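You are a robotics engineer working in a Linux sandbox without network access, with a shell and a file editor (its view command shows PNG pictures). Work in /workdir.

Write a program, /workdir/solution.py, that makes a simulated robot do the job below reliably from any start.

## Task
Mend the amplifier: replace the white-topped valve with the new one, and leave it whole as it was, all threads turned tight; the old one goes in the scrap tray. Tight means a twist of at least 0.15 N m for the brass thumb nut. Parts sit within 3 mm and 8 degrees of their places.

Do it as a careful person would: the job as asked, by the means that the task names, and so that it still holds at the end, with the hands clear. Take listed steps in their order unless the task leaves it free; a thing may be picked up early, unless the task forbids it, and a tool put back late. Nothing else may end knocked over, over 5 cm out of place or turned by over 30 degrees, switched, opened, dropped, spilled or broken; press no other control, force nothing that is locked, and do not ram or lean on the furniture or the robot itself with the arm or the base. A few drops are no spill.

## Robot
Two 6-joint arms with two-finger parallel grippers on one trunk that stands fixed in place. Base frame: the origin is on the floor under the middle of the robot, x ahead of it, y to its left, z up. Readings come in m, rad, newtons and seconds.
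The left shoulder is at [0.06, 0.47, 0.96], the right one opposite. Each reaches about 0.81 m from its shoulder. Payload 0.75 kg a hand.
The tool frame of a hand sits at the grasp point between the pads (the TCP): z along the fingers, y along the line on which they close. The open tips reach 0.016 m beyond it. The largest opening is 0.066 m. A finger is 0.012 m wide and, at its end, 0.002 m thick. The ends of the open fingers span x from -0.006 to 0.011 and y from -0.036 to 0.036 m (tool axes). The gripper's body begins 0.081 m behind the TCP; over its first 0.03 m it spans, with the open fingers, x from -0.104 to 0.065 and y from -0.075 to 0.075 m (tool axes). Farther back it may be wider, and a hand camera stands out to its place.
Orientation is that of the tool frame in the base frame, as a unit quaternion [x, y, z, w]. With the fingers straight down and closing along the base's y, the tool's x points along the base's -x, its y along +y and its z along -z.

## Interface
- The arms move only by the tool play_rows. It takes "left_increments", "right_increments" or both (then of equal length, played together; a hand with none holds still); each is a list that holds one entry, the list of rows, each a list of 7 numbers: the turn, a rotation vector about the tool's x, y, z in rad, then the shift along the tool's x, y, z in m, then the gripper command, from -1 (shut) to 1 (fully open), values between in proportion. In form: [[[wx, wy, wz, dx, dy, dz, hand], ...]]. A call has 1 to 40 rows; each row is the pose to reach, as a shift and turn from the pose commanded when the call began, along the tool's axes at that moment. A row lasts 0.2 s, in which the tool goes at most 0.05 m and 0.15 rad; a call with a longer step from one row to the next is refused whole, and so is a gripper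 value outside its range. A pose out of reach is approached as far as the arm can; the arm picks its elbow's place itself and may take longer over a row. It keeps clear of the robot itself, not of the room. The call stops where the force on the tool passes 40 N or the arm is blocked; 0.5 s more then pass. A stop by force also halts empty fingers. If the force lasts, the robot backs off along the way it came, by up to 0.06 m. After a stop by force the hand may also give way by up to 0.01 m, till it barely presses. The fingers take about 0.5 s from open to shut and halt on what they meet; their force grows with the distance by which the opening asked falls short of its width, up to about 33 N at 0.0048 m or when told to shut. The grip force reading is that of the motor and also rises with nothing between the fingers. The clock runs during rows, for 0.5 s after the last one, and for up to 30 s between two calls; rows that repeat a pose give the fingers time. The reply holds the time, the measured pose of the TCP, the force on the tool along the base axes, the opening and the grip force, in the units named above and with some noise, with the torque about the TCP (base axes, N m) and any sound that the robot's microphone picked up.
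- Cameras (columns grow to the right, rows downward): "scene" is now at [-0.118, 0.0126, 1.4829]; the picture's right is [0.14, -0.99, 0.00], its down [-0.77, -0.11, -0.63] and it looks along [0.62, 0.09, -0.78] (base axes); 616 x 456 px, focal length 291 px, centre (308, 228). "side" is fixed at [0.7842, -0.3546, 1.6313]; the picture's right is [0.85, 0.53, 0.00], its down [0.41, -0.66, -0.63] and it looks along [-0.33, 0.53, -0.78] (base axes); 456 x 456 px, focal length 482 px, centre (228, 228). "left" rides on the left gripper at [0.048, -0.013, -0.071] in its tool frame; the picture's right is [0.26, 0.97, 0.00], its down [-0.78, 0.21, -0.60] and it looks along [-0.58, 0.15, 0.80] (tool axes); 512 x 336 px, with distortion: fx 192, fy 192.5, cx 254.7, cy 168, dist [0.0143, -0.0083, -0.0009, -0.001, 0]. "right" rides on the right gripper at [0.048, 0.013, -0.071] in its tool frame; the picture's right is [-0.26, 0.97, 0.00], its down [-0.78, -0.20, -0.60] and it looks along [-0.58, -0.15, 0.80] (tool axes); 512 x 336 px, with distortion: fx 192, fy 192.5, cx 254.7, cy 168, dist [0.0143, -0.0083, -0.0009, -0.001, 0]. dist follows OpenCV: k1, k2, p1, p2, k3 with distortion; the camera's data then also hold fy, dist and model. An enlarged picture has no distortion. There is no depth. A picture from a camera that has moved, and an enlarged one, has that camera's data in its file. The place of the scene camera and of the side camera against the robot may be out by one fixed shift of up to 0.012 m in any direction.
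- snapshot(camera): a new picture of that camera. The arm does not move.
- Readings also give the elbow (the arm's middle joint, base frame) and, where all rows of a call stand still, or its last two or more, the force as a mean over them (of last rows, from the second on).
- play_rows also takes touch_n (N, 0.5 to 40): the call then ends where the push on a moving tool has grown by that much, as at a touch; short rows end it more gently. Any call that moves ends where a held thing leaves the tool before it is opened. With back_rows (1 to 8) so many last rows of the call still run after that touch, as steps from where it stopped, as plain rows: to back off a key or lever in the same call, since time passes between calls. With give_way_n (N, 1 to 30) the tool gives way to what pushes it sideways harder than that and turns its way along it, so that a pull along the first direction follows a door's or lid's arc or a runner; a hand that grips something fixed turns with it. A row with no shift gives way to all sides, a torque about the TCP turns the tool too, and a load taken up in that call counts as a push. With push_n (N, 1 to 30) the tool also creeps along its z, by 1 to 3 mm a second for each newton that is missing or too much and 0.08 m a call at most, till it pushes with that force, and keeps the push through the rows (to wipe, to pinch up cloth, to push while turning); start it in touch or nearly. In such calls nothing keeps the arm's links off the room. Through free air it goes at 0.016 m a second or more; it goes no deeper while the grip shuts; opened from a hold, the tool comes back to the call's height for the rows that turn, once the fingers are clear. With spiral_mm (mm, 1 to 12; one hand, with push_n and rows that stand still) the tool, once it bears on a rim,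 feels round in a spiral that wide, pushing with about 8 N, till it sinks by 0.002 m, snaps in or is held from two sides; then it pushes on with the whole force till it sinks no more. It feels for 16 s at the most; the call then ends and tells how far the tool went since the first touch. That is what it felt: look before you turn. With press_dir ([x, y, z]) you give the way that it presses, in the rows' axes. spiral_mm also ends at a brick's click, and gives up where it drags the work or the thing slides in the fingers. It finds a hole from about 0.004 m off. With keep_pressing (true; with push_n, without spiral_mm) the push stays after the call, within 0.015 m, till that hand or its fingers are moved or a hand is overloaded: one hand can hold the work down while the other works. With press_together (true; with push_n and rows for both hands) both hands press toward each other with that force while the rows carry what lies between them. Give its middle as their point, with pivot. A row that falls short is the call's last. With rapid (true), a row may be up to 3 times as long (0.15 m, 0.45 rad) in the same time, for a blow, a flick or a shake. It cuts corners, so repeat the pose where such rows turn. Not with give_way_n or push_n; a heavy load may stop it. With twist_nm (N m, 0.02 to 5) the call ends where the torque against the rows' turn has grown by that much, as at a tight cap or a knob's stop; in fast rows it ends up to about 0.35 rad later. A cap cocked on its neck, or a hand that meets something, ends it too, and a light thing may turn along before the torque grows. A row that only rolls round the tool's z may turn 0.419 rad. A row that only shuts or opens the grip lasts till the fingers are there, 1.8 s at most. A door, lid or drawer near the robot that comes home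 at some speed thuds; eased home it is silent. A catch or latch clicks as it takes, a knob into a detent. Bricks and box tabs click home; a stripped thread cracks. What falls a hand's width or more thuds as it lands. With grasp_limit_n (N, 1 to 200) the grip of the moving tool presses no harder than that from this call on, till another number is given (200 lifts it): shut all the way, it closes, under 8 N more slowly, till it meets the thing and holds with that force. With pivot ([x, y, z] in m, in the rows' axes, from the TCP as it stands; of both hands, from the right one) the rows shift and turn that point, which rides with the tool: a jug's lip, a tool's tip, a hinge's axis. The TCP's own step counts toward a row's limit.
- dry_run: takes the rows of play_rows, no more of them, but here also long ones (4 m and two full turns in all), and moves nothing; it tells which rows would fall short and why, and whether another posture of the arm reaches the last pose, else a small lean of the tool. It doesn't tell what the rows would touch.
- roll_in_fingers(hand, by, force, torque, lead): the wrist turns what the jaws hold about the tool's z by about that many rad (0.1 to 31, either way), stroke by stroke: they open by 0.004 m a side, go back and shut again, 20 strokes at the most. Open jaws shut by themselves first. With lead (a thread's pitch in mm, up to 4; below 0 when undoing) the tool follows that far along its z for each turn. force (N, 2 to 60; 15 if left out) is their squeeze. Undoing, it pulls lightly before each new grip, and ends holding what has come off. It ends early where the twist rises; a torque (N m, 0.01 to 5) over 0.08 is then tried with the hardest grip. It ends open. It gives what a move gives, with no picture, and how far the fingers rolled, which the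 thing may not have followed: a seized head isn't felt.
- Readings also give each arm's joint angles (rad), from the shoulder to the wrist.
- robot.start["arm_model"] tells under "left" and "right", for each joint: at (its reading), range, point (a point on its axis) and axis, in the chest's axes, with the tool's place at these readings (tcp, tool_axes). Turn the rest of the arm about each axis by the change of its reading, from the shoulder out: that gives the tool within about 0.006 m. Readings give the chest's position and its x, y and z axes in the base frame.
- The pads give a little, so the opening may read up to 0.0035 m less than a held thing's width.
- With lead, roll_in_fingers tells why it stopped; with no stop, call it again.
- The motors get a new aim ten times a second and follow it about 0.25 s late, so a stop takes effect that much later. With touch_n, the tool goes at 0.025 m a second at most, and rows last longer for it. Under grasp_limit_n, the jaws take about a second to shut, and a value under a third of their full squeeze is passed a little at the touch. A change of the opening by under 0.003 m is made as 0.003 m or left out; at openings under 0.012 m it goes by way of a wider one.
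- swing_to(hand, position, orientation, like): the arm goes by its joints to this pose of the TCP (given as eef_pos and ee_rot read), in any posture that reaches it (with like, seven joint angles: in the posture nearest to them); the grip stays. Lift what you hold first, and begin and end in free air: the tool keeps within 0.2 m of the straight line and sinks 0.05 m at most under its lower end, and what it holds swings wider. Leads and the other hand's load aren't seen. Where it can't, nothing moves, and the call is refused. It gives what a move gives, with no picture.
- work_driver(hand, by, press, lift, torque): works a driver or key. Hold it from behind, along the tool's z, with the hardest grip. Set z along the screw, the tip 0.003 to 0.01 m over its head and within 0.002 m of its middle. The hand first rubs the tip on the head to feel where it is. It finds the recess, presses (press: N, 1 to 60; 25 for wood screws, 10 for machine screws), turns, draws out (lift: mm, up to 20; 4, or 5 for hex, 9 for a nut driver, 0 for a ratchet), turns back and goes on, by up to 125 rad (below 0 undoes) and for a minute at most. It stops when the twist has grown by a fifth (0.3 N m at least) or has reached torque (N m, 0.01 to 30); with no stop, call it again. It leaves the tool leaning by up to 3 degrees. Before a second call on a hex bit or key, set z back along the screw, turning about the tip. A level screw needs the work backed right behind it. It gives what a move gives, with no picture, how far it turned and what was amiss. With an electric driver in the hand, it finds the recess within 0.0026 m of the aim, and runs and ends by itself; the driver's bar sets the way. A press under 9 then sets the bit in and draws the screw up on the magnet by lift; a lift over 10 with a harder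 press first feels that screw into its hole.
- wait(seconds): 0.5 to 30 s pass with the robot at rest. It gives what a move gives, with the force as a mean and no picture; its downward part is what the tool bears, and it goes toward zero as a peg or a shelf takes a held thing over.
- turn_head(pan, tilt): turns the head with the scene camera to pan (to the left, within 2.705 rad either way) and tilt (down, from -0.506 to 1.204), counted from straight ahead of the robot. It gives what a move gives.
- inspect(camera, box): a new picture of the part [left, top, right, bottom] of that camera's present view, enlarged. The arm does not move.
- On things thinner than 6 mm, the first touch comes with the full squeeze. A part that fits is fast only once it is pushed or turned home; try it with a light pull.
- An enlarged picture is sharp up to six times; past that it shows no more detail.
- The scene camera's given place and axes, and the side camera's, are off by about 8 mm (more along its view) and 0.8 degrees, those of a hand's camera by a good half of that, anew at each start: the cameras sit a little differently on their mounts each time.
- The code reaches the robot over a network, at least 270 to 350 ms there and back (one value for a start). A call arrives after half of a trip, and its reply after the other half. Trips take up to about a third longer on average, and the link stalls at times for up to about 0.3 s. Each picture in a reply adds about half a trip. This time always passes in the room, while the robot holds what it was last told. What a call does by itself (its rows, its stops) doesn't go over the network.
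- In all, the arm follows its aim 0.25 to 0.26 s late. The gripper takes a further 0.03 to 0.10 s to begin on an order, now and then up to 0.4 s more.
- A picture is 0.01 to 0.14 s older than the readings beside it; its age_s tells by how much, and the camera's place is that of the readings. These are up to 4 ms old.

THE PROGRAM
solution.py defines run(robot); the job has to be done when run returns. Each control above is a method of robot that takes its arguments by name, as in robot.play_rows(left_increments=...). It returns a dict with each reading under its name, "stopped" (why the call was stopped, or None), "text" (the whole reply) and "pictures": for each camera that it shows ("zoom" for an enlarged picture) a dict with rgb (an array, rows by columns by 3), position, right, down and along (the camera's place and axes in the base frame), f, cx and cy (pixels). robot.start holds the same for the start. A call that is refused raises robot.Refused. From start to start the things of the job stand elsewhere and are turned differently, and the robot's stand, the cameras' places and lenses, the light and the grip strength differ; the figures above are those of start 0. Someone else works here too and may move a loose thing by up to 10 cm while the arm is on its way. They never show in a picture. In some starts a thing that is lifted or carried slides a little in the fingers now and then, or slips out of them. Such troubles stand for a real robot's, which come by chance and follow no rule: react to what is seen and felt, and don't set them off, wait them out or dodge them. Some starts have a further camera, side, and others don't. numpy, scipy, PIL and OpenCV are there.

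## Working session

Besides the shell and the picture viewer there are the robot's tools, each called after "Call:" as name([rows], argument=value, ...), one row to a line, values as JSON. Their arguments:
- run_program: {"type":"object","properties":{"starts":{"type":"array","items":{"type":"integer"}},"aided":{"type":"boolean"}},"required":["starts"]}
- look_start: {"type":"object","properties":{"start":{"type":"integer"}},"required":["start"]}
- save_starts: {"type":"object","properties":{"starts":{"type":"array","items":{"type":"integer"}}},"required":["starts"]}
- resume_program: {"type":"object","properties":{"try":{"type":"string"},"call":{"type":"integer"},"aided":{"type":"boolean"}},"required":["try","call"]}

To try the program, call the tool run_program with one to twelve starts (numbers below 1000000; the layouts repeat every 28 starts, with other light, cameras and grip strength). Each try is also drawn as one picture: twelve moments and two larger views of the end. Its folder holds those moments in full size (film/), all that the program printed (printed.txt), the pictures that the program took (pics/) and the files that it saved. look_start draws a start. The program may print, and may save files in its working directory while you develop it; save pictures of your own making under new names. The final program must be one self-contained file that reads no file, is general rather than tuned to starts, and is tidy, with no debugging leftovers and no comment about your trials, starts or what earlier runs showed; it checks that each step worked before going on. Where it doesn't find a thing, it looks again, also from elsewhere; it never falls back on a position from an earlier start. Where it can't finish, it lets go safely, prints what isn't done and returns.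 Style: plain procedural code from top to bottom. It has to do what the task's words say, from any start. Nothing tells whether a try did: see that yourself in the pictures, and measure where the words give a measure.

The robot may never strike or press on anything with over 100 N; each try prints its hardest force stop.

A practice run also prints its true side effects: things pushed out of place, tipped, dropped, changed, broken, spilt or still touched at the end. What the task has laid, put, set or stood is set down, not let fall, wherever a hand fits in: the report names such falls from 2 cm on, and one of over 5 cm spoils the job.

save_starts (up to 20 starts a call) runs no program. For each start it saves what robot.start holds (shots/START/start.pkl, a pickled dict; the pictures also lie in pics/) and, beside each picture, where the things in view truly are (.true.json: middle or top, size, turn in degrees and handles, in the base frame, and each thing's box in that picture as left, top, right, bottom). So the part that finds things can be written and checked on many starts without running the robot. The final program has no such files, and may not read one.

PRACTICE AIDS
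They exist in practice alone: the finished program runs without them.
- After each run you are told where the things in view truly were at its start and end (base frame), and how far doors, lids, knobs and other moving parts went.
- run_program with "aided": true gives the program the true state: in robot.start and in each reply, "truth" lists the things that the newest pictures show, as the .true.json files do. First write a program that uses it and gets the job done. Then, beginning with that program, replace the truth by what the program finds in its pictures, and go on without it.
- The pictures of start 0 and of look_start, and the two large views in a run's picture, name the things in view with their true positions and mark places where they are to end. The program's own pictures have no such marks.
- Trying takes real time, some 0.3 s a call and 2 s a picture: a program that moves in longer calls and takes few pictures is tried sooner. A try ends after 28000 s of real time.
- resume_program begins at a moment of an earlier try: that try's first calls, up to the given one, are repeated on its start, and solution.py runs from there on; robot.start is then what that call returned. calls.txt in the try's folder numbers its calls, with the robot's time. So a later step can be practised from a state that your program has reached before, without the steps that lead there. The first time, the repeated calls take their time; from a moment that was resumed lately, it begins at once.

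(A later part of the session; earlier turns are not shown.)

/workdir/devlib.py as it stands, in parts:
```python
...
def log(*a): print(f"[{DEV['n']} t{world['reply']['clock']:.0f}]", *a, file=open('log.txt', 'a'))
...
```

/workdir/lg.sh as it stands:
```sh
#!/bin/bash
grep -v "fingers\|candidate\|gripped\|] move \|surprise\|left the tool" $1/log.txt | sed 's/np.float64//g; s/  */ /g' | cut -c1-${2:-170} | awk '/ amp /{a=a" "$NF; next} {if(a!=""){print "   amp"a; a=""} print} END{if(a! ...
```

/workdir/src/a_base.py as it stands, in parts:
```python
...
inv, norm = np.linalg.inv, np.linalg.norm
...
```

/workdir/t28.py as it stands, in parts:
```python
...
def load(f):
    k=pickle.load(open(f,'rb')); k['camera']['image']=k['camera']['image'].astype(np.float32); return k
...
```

View /workdir/v/m.png

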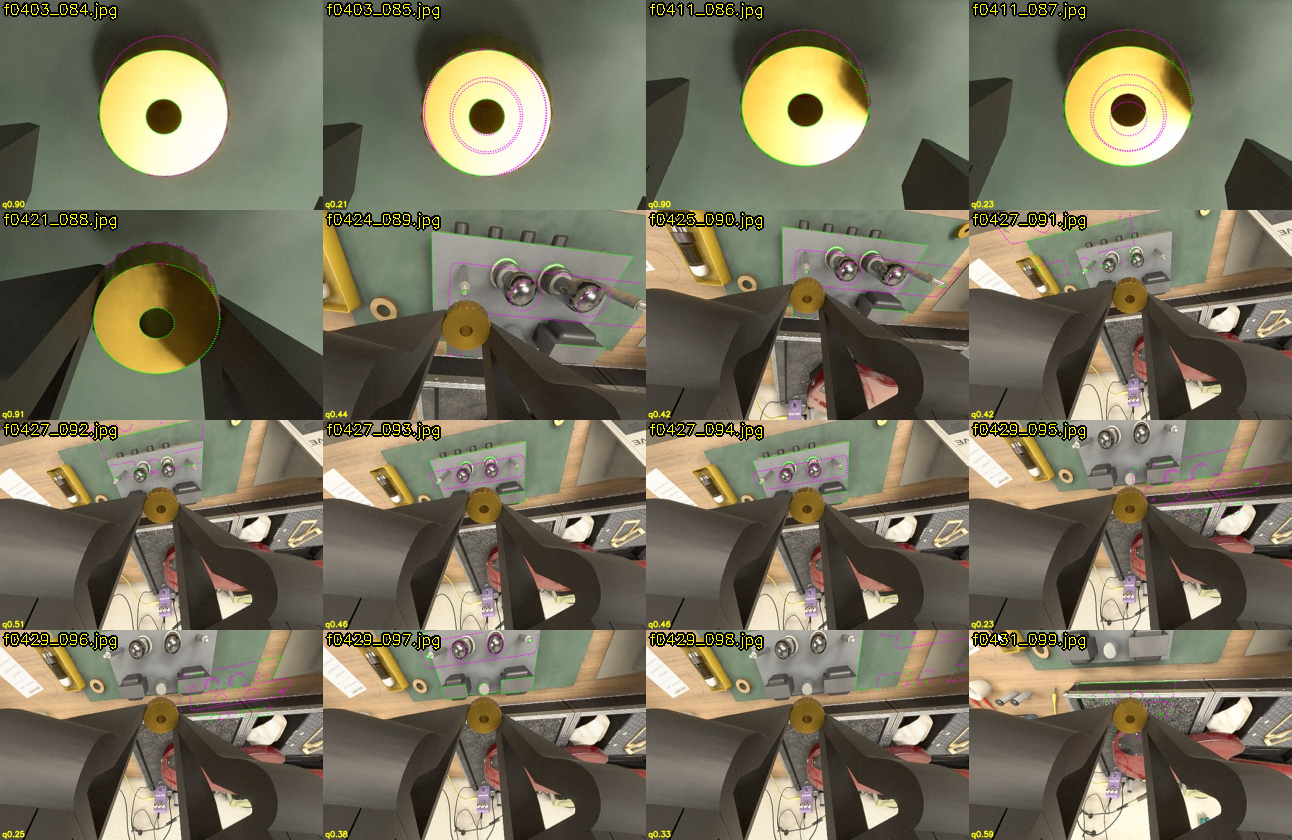

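View /workdir/runs/041_start50/film.png

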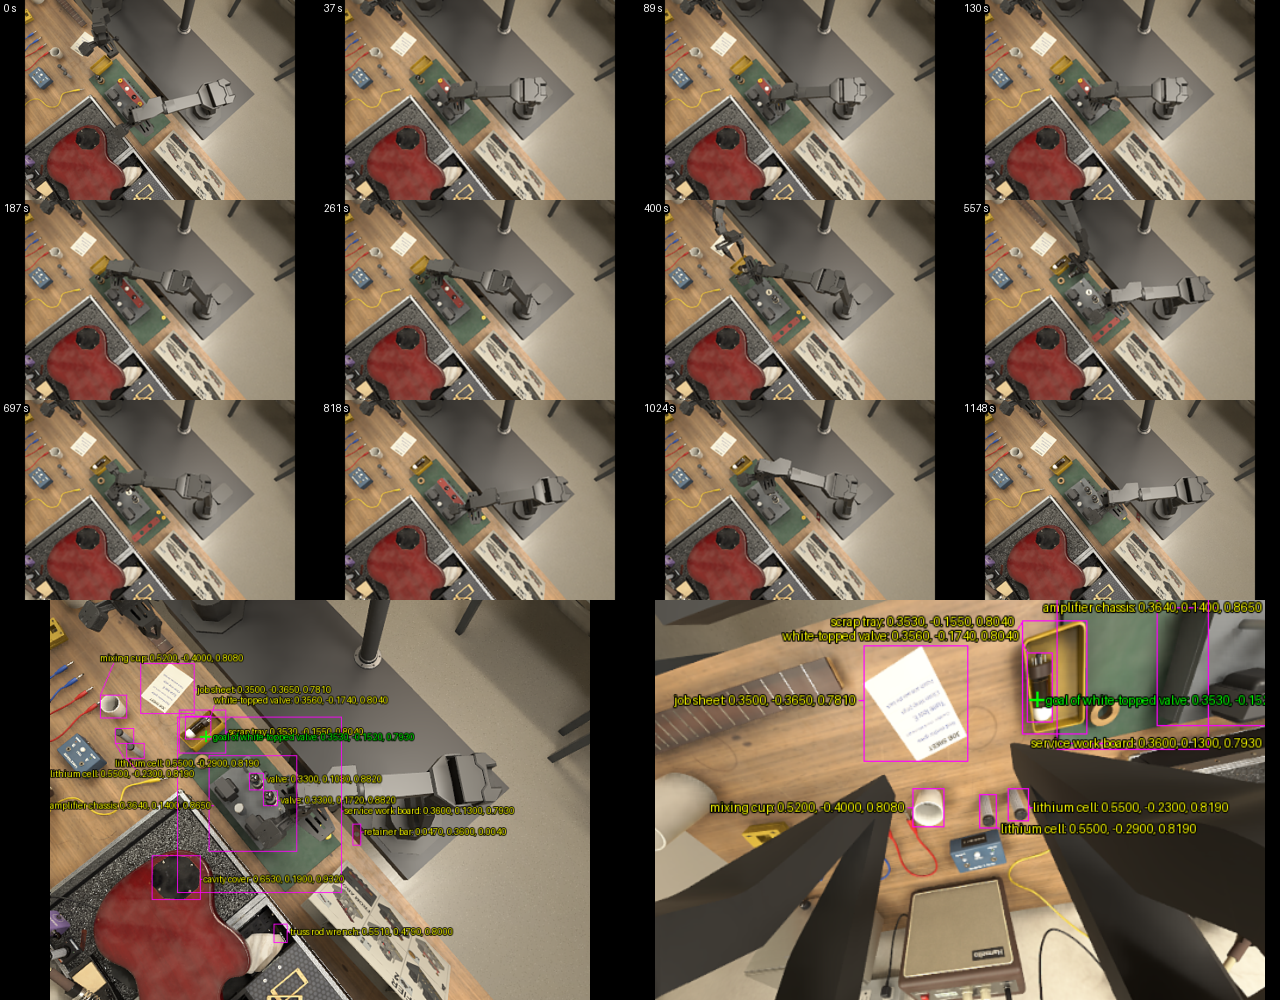

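```bash
cd /workdir; python3 - <<'EOF'
import glob,re,numpy as np
for d in sorted(glob.glob('runs/03[4-9]_*')+glob.glob('runs/04*')):
    try: L=open(d+'/log.txt').read().split('\n')
    except: continue
    out=[];fresh=False
    for l in L:
        if '] took' in l or 'comes along' in l: fresh=True
        m=re.search(r'\[(\d+) t\d+\] hold (.*?) ([\d.]+) \[(.*?)\] at',l)
        if m:
            v=np.array(m[4].split(),float)
            if np.linalg.norm(v[:3])>(2.5 if fresh else 1.2) or np.abs(v[3:]).max()>4: out.append(f"{m[1]} {m[2]}{'*' if fresh else ''} {v.tolist()}")
            fresh=False
        if 'slipped' in l: out.append(l[:70])
    print(d[5:],*out,sep='\n    ')
import pickle
L=pickle.load(open('lay.pkl','rb'))
print([(k,v['B'][:2]) for k,v in L.items()])
EOF
F='s/([-0-9.]*,[-0-9.]*)//g'; ./lg.sh runs/041_start39 170 | grep -v "CHECKPOINT\|^   amp" | sed "$F" | awk '/STEP fit the new/{f=1} f' | head -34
```

```text
034_start2
    316 old valve [-0.1, 0.1, 0.4, 4.5, -0.2, 0.1]
    364 new valve* [0.9, -7.4, 1.4, -0.8, -1.6, 0.1]
    449 bar [0.7, 0.0, 3.9, 0.1, 0.3, -0.2]
    468 bar [0.6, 0.0, 2.3, 0.1, 0.2, -0.1]
    643 nut [1.5, -0.1, -1.0, -0.0, 0.1, 0.3]
    840 nut [0.0, -0.0, 1.3, 0.2, 0.3, -0.2]
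034_start22
035_start2
    452 bar [0.8, 0.0, 3.8, 0.3, 0.2, 0.1]
036_start2
    468 bar [1.0, 0.0, 4.3, -0.0, 0.0, -0.0]
    546 bar* [0.8, -0.1, -2.7, -0.3, 0.2, 0.1]
        raise Trouble(f"the {thing['name']} slipped out of the fingers")
    <run_path>.Trouble: the bar slipped out of the fingers
037_start15
    291 new valve* [4.2, -0.1, 3.3, -4.2, -7.0, 5.0]
    302 new valve [-0.3, -1.4, 2.7, -4.3, 1.5, 10.1]
    310 new valve [-0.2, -1.3, -0.7, 4.8, 0.7, -0.4]
037_start22
    186 old valve* [1.8, -1.0, -1.8, -0.0, -0.6, 0.1]
037_start6
    485 new valve [0.7, -0.1, -0.2, 0.5, 4.1, -0.4]
    492 new valve [-0.9, 0.3, -0.2, -1.5, -5.1, -0.8]
037_start7
    218 old valve* [0.6, 1.5, -2.3, -1.5, -2.4, -0.9]
    [520 t924] TROUBLE put_on_nut the nut slipped out of the fingers
038_start6
039_start7
040_start7
    646 nut* [-0.3, 3.7, -0.3, -0.4, 0.3, -0.8]
041_start32
041_start39
041_start44
    277 old valve* [1.7, -1.0, -1.6, 0.0, -0.5, -0.2]
    305 old valve [-0.5, 0.0, 0.7, 6.3, -0.3, 0.1]
    [424 t901] TROUBLE put_on_bar the bar slipped out of the fingers
041_start46
    [264 t573] TROUBLE take_off_bar the bar slipped out of the fingers
041_start50
041_start54
    277 new valve* [-0.8, -0.1, 1.0, 10.4, 0.0, -4.7]
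[(0, [0.43, 0.14]), (1, [0.38, 0.09]), (2, [0.48, 0.14]), (3, [0.33, 0.09]), (4, [0.33, 0.04]), (5, [0.33, 0.09]), (6, [0.38, 0.04]), (7, [0.38, 0.19]), (8, [0.43, 0.09]), (9, [0.43, 0.09]), (10, [0.48, 0.14]), (11, [0.33, 0.14]), (12, [0.43, 0.09]), (13, [0.38, 0.14]), (14, [0.43, 0.09]), (15, [0.38, 0.14]), (16, [0.48, 0.19]), (17, [0.43, 0.14]), (18, [0.38, 0.04]), (19, [0.48, 0.19]), (20, [0.33, 0.09]), (21, [0.43, 0.09]), (22, [0.33, 0.14]), (23, [0.38, 0.04]), (24, [0.38, 0.09]), (25, [0.48, 0.14]), (26, [0.38, 0.14]), (27, [0.33, 0.09])]
[226 t444] STEP fit the new valve
[227 t448] chose 0.0 lean 1.0 crowding 0.0
[231 t453] checked new valve 0.37 [ 0.375 -0.162 0.818]
[232 t453] checked new valve 0.44 [ 0.351 -0.117 0.747]
[233 t453] checked new valve 0.3 [ 0.278 -0.079 0.767]
[234 t453] checked new valve 0.36 [ 0.525 -0.006 0.801]
[235 t453] checked new valve 0.37 [ 0.319 -0.114 0.88 ]
[236 t453] checked new valve 0.33 [0.248 0.068 0.826]
[236 t453] chose 0.0 lean 9.0 crowding 0.0
[239 t494] checked new valve 0.46 [ 0.599 -0.242 0.76 ]
[240 t494] checked new valve 0.23 [ 0.406 -0.069 0.85 ]
[241 t494] checked new valve 0.38 [ 0.372 -0.166 0.849]
[242 t494] checked new valve 0.29 [ 0.511 -0.006 0.808]
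[243 t494] checked new valve 0.18 [ 0.313 -0.007 0.889]
[244 t494] checked new valve 0.8 [ 0.405 -0.093 0.855]
[244 t494] whiteness 0.5
[244 t494] chose 0.0 lean 0.0 crowding 0.0
[246 t543] sight new valve 0.79 [-4.2 9.3 -4.4 -0.5 2.9 1.7]
[246 t543] chose 1.69 lean 30.0 crowding 0.0
[250 t556] sight new valve 0.93 [ 15.5 11. -30.7 -4.3 11.1 0.9]
[250 t556] chose 8.48 lean 34.0 crowding 0.0338
[255 t566] sight new valve 0.79 [-11.9 -0.1 -3.2 -16. 0.2 -4.5]
[255 t566] TROUBLE fit_new_valve a pose is out of the right arm's reach
[257 t574] STEP fit the new valve
[257 t574] chose 0.74 lean 49.0 crowding 0.0
[262 t585] sight new valve 0.71 [ 22.1 -5.5 -10.7 2.2 4.2 -14. ]
[262 t585] chose 15.14 lean 44.0 crowding 0.0696
[267 t602] sight new valve 0.84 [ -4.3 3.6 8.2 -10.4 -27.9 -0.3]
[268 t608] SAID right stopped in row 4 (right hand): the force on the tool passed its limit at 40 N (the readings are from after the stop); the commanded pose is now the 
[269 t609] SAID right stopped in row 4 (right hand): the force on the tool passed its limit at 42 N (the readings are from after the stop); the commanded pose is now the 
[270 t611] SAID right stopped in row 6 (right hand): the force on the tool passed its limit at 47 N (the readings are from after the stop); the commanded pose is now the 
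[270 t611] TROUBLE fit_new_valve the right arm was stopped: stopped in row 6 (right hand): the force on the tool passed its limit at 47 N (the readings are from after the
[271 t612] SAID right None :: stops so far: 3, the hardest at 47 N
[272 t614] STEP fit the new valve
```

View /workdir/runs/041_start39/film.png

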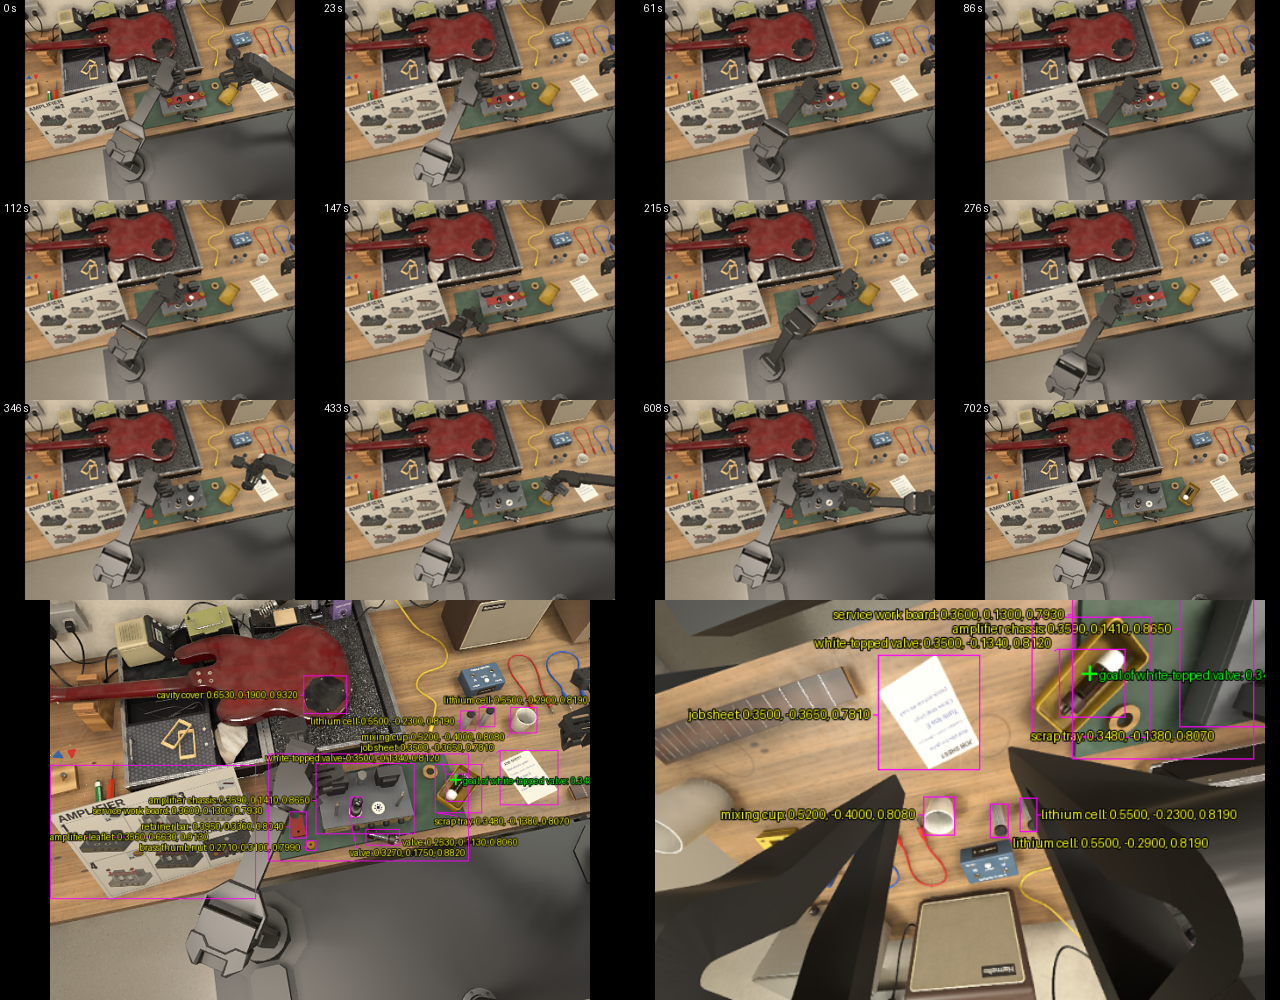

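```bash
cd /workdir; wc src/*.py; cp -r src src_041; cat src/a_base.py
```

```text
  260  1461 11203 src/a_base.py
  193  1378 10956 src/b_vision.py
  470  2794 23244 src/c_motion.py
  221  1222 11090 src/d_things.py
  286  1510 12063 src/e_nuts.py
  245  1324 10926 src/f_valves.py
   96   334  3223 src/g_run.py
 1771 10023 82705 total
"""Replaces the white-topped valve of the amplifier.

The left hand works on the amplifier; the right hand serves the scrap tray and fetches the new valve.
Things are located by fitting outlines of simple shape models to the hand cameras' pictures. Every look
at the amplifier also refines an estimate of the arms' joint errors, so all poses below are true ones.
Poses are 4x4 matrices, lengths are in metres.
"""
import cv2
import numpy as np
from scipy.spatial import ConvexHull
from scipy.spatial.transform import Rotation

inv, norm = np.linalg.inv, np.linalg.norm
UP = np.array([0.0, 0.0, 1.0])
DOWN = np.diag([-1.0, 1.0, -1.0])
JOINTS = [0, 1, 3, 4, 5, 6]
HOME_JOINTS = (0.8, 0.0, 1.8, 0.0, 1.3, 0.0)
STIFFNESS = np.array([100, 220, 220, 30, 40, 10])
USUAL_SAG = np.array([0, -0.006, -0.002, -0.003, 0, 0])
ROLL_LIMIT = 2.85
WRIST_NEAREST, WRIST_REACH = 0.18, 0.57
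TRAVEL_HEIGHT = 1.0
FINGER_TIP = 0.016
ROLLING_LEAN = np.radians(5.5)
SHORT_STROKE = np.radians(48)
TOP_GRIP_LEAN = np.radians(10)
CONVINCING = 0.66
EDGE_ERROR = 2.0
WHITE = 0.55
ATTEMPTS = 5
ALL_ROUND = np.radians(np.arange(-180, 180, 15))
SEEKING = [0.00045 * np.sqrt(k) * np.array([np.cos(2.4 * k), np.sin(2.4 * k)]) for k in range(14)]

# Heights over the bench top, and places along the bar, in the amplifier's frame (x back, y along the bar).
BENCH_HEIGHT = 0.78
BOARD_TOP = 0.012
CHASSIS_TOP = 0.062
VALVE_SEAT = 0.055
SOCKET_TOP = 0.0663
BAR_TOP = 0.152
STUD_Y = 0.085
SOCKET_Y = 0.032

BAR_THICKNESS = 0.008
NUT_HEIGHT = 0.014
VALVE_LENGTH = 0.094
VALVE_RADIUS = 0.015
TRAY_DEPTH = 0.026
THREAD = 0.006
PITCH = 0.001
TIGHTENING_TORQUE = 0.3
LIGHT_GRIP, FIRM_GRIP, FULL_GRIP = 8, 20, 200

# Colour changes from the outside to the inside of an outline.
RED, YELLOW, BLUE, GREEN = (1, -1, 0), (1, 1, -2), (0, -1, 1), (-1, 1, 0)
ANY, DULL, BRIGHT, DARK = (0, 0, 0), (0, -1, 0), (1, 1, 1), (-1, -1, -1)

world = {}


class Trouble(Exception):
    """A step that could not be done."""


# ---------------------------------------------------------------- geometry

def rotation(vector):
    return Rotation.from_rotvec(vector).as_matrix()


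def rotation_vector(matrix):
    return Rotation.from_matrix(matrix).as_rotvec()


def frame(position=(0, 0, 0), axes=np.eye(3)):
    pose = np.eye(4)
    pose[:3, :3], pose[:3, 3] = axes, position
    return pose


def spin(angle):
    return frame(axes=rotation(UP * angle))


def apply(pose, points):
    return np.asarray(points, float) @ pose[:3, :3].T + pose[:3, 3]


def raised(pose, height):
    return frame(UP * height) @ pose


def turned_about(pose, vector, centre):
    axes = rotation(vector)
    return frame(centre - axes @ centre, axes) @ pose


def difference(goal, pose):
    """The shift and the turn that take pose to goal."""
    return np.r_[goal[:3, 3] - pose[:3, 3], rotation_vector(goal[:3, :3] @ pose[:3, :3].T)]


def between(start, goal, share):
    step = difference(goal, start) * share
    return frame(start[:3, 3] + step[:3], rotation(step[3:]) @ start[:3, :3])


def unit(vector):
    return np.asarray(vector, float) / max(norm(vector), 1e-12)


def tilt_between(a, b):
    """The smallest turn that takes direction a to direction b."""
    return unit(np.cross(a, b)) * np.arctan2(norm(np.cross(a, b)), np.dot(a, b))


def backed(pose, distance):
    """A tool pose, drawn back along its fingers."""
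    return pose @ frame((0, 0, -distance))


def squared(pose, across):
    """The pose of a round thing, spun about its own z until its y is as near as can be to across."""
    return pose @ spin(heading(across @ pose[:3, :3]) - np.pi / 2)


def heading(direction):
    return np.arctan2(direction[1], direction[0])


def wrap(angle):
    return (angle + np.pi) % (2 * np.pi) - np.pi


def on_amplifier(x=0.0, y=0.0, z=0.0):
    return world["amplifier"] @ frame((x, y, z))


# ---------------------------------------------------------------- shape models

def part(points, cue=ANY, solid=True, weight=1.0, above=-np.inf):
    """A convex piece of a model. Solid pieces hide others; weight 0 leaves its own outline unused."""
    points = np.array(points, float)
    return {"points": points, "cue": unit(cue), "weight": weight, "above": above,
            "faces": np.unique(ConvexHull(points).equations.round(6), axis=0) if solid else None}


def lathe(profile, x=0.0, y=0.0):
    angles = np.arange(40) * 2 * np.pi / 40
    return np.vstack([np.c_[x + r * np.cos(angles), y + r * np.sin(angles), np.full(40, z)] for r, z in profile])


def slab(xs, ys, zs, radius=0.0):
    (x0, x1), (y0, y1) = sorted(xs), sorted(ys)
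    corners = [(x1 - radius, y1 - radius), (x0 + radius, y1 - radius),
               (x0 + radius, y0 + radius), (x1 - radius, y0 + radius)]
    arc = np.linspace(0, np.pi / 2, 6 if radius else 1)
    return np.array([(x + radius * np.cos(a + k * np.pi / 2), y + radius * np.sin(a + k * np.pi / 2), z)
                     for z in zs for k, (x, y) in enumerate(corners) for a in arc])


def placed(pose, model):
    """The model's pieces, carried into the frame in which pose is given."""
    return [dict(p, points=apply(pose, p["points"]), faces=None if p["faces"] is None else p["faces"] @ inv(pose))
            for p in model]


def screens(model):
    return [dict(p, weight=0) for p in model if p["faces"] is not None]


def marks(model, cues):
    """The model with other colour changes to look for; None leaves a piece's outline out."""
    return [dict(p, cue=unit(cue or ANY), weight=float(cue is not None)) for p, cue in zip(model, cues)]


def finger_tips(opening):
    sections = [((-0.0013, 0.0086), (0.0, 0.0018), FINGER_TIP), ((-0.0154, 0.0166), (0.0038, 0.0194), -0.024)]
    return [part([(x, side * (opening / 2 + y), z) for xs, ys, z in sections for x in xs for y in ys],
                 DARK, above=-0.023) for side in (-1, 1)]


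def whole_fingers(opening):
    sections = [((-0.0015, 0.009), (0.0, 0.002), FINGER_TIP), ((-0.028, 0.03), (0.005, 0.05), -0.055)]
    return [part([(x, side * (opening / 2 + y), z) for xs, ys, z in sections for x in xs for y in ys], weight=0)
            for side in (-1, 1)]


def hand_points(opening):
    """Points over the fingers' outsides, their rail, the block and camera beside it and the wrist, in the tool's frame."""
    fingers = [(0.0035 + x * (0.005 + 0.28 * back), side * (opening / 2 + 0.002 + 0.44 * back), FINGER_TIP - back)
               for back in np.arange(0, 0.09, 0.01) for x in (-1, 0, 1) for side in (-1, 1)]
    rail = np.mgrid[-0.032:0.032:5j, -0.075:0.075:11j, -0.072:-0.11:2j].reshape(3, -1).T
    block = np.mgrid[-0.104:-0.04:5j, -0.025:0.025:4j, -0.081:-0.12:2j].reshape(3, -1).T
    return np.vstack([fingers, rail, block, lathe([(0.018, -0.06)], 0.048)[::4], lathe([(0.06, -0.16), (0.06, -0.2)])[::3]])


# The origins of nut, bar and tray lie in the middle of their tops, a valve's at the end of its spigot.
NUT = [part(lathe([(0.01205, 0)]), solid=False, weight=2),
       part(lathe([(0.00336, 0)]), solid=False, weight=2),
       part(lathe([(0.0121, 0), (0.0121, -0.0101)]), YELLOW, weight=0.2),
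       part(lathe([(0.00336, -0.0139)]), solid=False, weight=2),
       part(lathe([(0.0065, -0.0139)]), solid=False),
       part(lathe([(0.007, -0.0101), (0.007, -0.0132)])),
       part(lathe([(0.012, -0.01)]), solid=False, weight=0.3)]
BAR = [part(slab((-0.019, 0.019), (-0.098, 0.098), (-BAR_THICKNESS, 0), 0.006), RED),
       *(part(lathe([(0.0133, 0)], 0, y), GREEN, solid=False) for y in (-SOCKET_Y, SOCKET_Y))]
VALVE_ENDS = [part(lathe([(0.0156, 0.0134), (0.0156, 0.0281)]), weight=2),
              part(lathe([(0.01425, 0.0703), (0.01425, 0.0825), (0.0135, 0.086), (0.0125, 0.0885), (0.0099, 0.091),
                          (0.005, 0.0931), (0.001, 0.0938)])),
              part(lathe([(0.002, 0.0012), (0.0036, 0.003), (0.0036, 0.0134)]), weight=0.3)]
OLD_VALVE = VALVE_ENDS + [part(lathe([(0.0141, 0.0281), (0.0141, 0.0703)]), weight=0.2)]
NEW_VALVE = VALVE_ENDS + [*(part(lathe([(0.01226, z - 0.0005), (0.01226, z + 0.0005)]), BRIGHT) for z in (0.0341, 0.0659)),
                          part(lathe([(0.0078, 0.0341), (0.0078, 0.0659)]), weight=0.3)]
TRAY = [part(slab((-0.065, 0.065), (-0.0375, 0.0375), [0], 0.008), solid=False),
        part(slab((-0.0624, 0.0624), (-0.0349, 0.0349), [0], 0.006), solid=False, weight=0.5),
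        part(slab((-0.065, 0.065), (-0.0375, 0.0375), (-0.03, 0), 0.008), YELLOW, solid=False)]
DECK = [part(slab((-0.035, 0.115), (-0.1252, 0.1252), [CHASSIS_TOP]), solid=False),
        *(part(lathe([(0.017, CHASSIS_TOP), (0.0181, SOCKET_TOP)], 0, y), BRIGHT) for y in (-SOCKET_Y, SOCKET_Y))]
HOLES = [part(lathe([(0.0044, SOCKET_TOP)]), DARK, solid=False),
         *(part(lathe([(0.0016, SOCKET_TOP)], x, y), DARK, solid=False) for x, y, _ in lathe([(0.0089, 0)])[::5])]
BACK_ROW = [part(lathe([(0.0138, 0.1097)], 0.0848), BRIGHT, solid=False, weight=0.5),
            part(lathe([(0.0138, 0.109), (0.0138, CHASSIS_TOP)], 0.0848), weight=0),
            *(part(slab((0.065, 0.095), ys, [0.1214]), solid=False, weight=0.5) for ys in ((-0.1, -0.04), (0.04, 0.11))),
            *(part(slab((0.055, 0.105), ys, (CHASSIS_TOP, 0.12)), weight=0) for ys in ((-0.1, -0.04), (0.04, 0.11)))]
POSTS = [part(lathe(profile, 0, y), solid=len(profile) > 1, weight=weight) for y in (-STUD_Y, STUD_Y)
         for profile, weight in (([(0.005, CHASSIS_TOP), (0.005, BAR_TOP - BAR_THICKNESS)], 1),
                                 ([(0.003, BAR_TOP - BAR_THICKNESS), (0.003, 0.1575), (0.002, 0.1588)], 1),
                                 ([(0.0019, 0.159)], 1))]

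# Heights on which a loose thing may lie, each with the corners of its extent, in the amplifier's frame.
LEVELS = [(BOARD_TOP, (-1, -1), (1, 1)), (CHASSIS_TOP, (-0.04, -0.13), (0.12, 0.13)), (BAR_TOP, (-0.04, -0.11), (0.11, 0.11))]

# Boxes that the hands keep out of, as lowest and highest corners in the amplifier's frame.
KEEP_OUT = [((-1, -1, -1), (1, 1, -0.003)),                     # the bench
            ((-0.08, -0.28, -1), (0.14, 0.26, BOARD_TOP - 0.003)),
            ((0.063, -0.237, -1), (0.107, -0.193, 0.026)),      # the board's valve stand
            ((-0.05, -0.1, -1), (0.0, 0.1, 0.045)),             # the knobs
            ((-0.035, -0.125, -1), (0.115, 0.125, CHASSIS_TOP - 0.003)),
            ((0.055, -0.11, -1), (0.105, 0.11, 0.122)),         # the transformers
            ((-0.019, -0.098, -1), (0.019, 0.098, 0.16)),       # the valves, posts and bar
            ((0.15, -0.17, -1), (1, 1, 0.1)),                   # whatever stands behind the board
            ((-0.06, 0.285, -1), (1, 1, 0.27))]                 # or to its left


def amplifier_model():
    """The amplifier with the parts that are on it now."""
    model = DECK + BACK_ROW + POSTS
    for side in (-1, 1):
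        if side in world["valves"]:
            model += placed(frame((0, side * SOCKET_Y, VALVE_SEAT)), marks(OLD_VALVE, [ANY, ANY, None, None]))
        else:
            model += placed(frame((0, side * SOCKET_Y, 0)), HOLES)
    if world["bar on"]:
        model += placed(frame((0, 0, BAR_TOP)), BAR)
    for side in world["nuts"]:
        model += placed(frame((0, side * STUD_Y, BAR_TOP + NUT_HEIGHT)), NUT)
    return model
```

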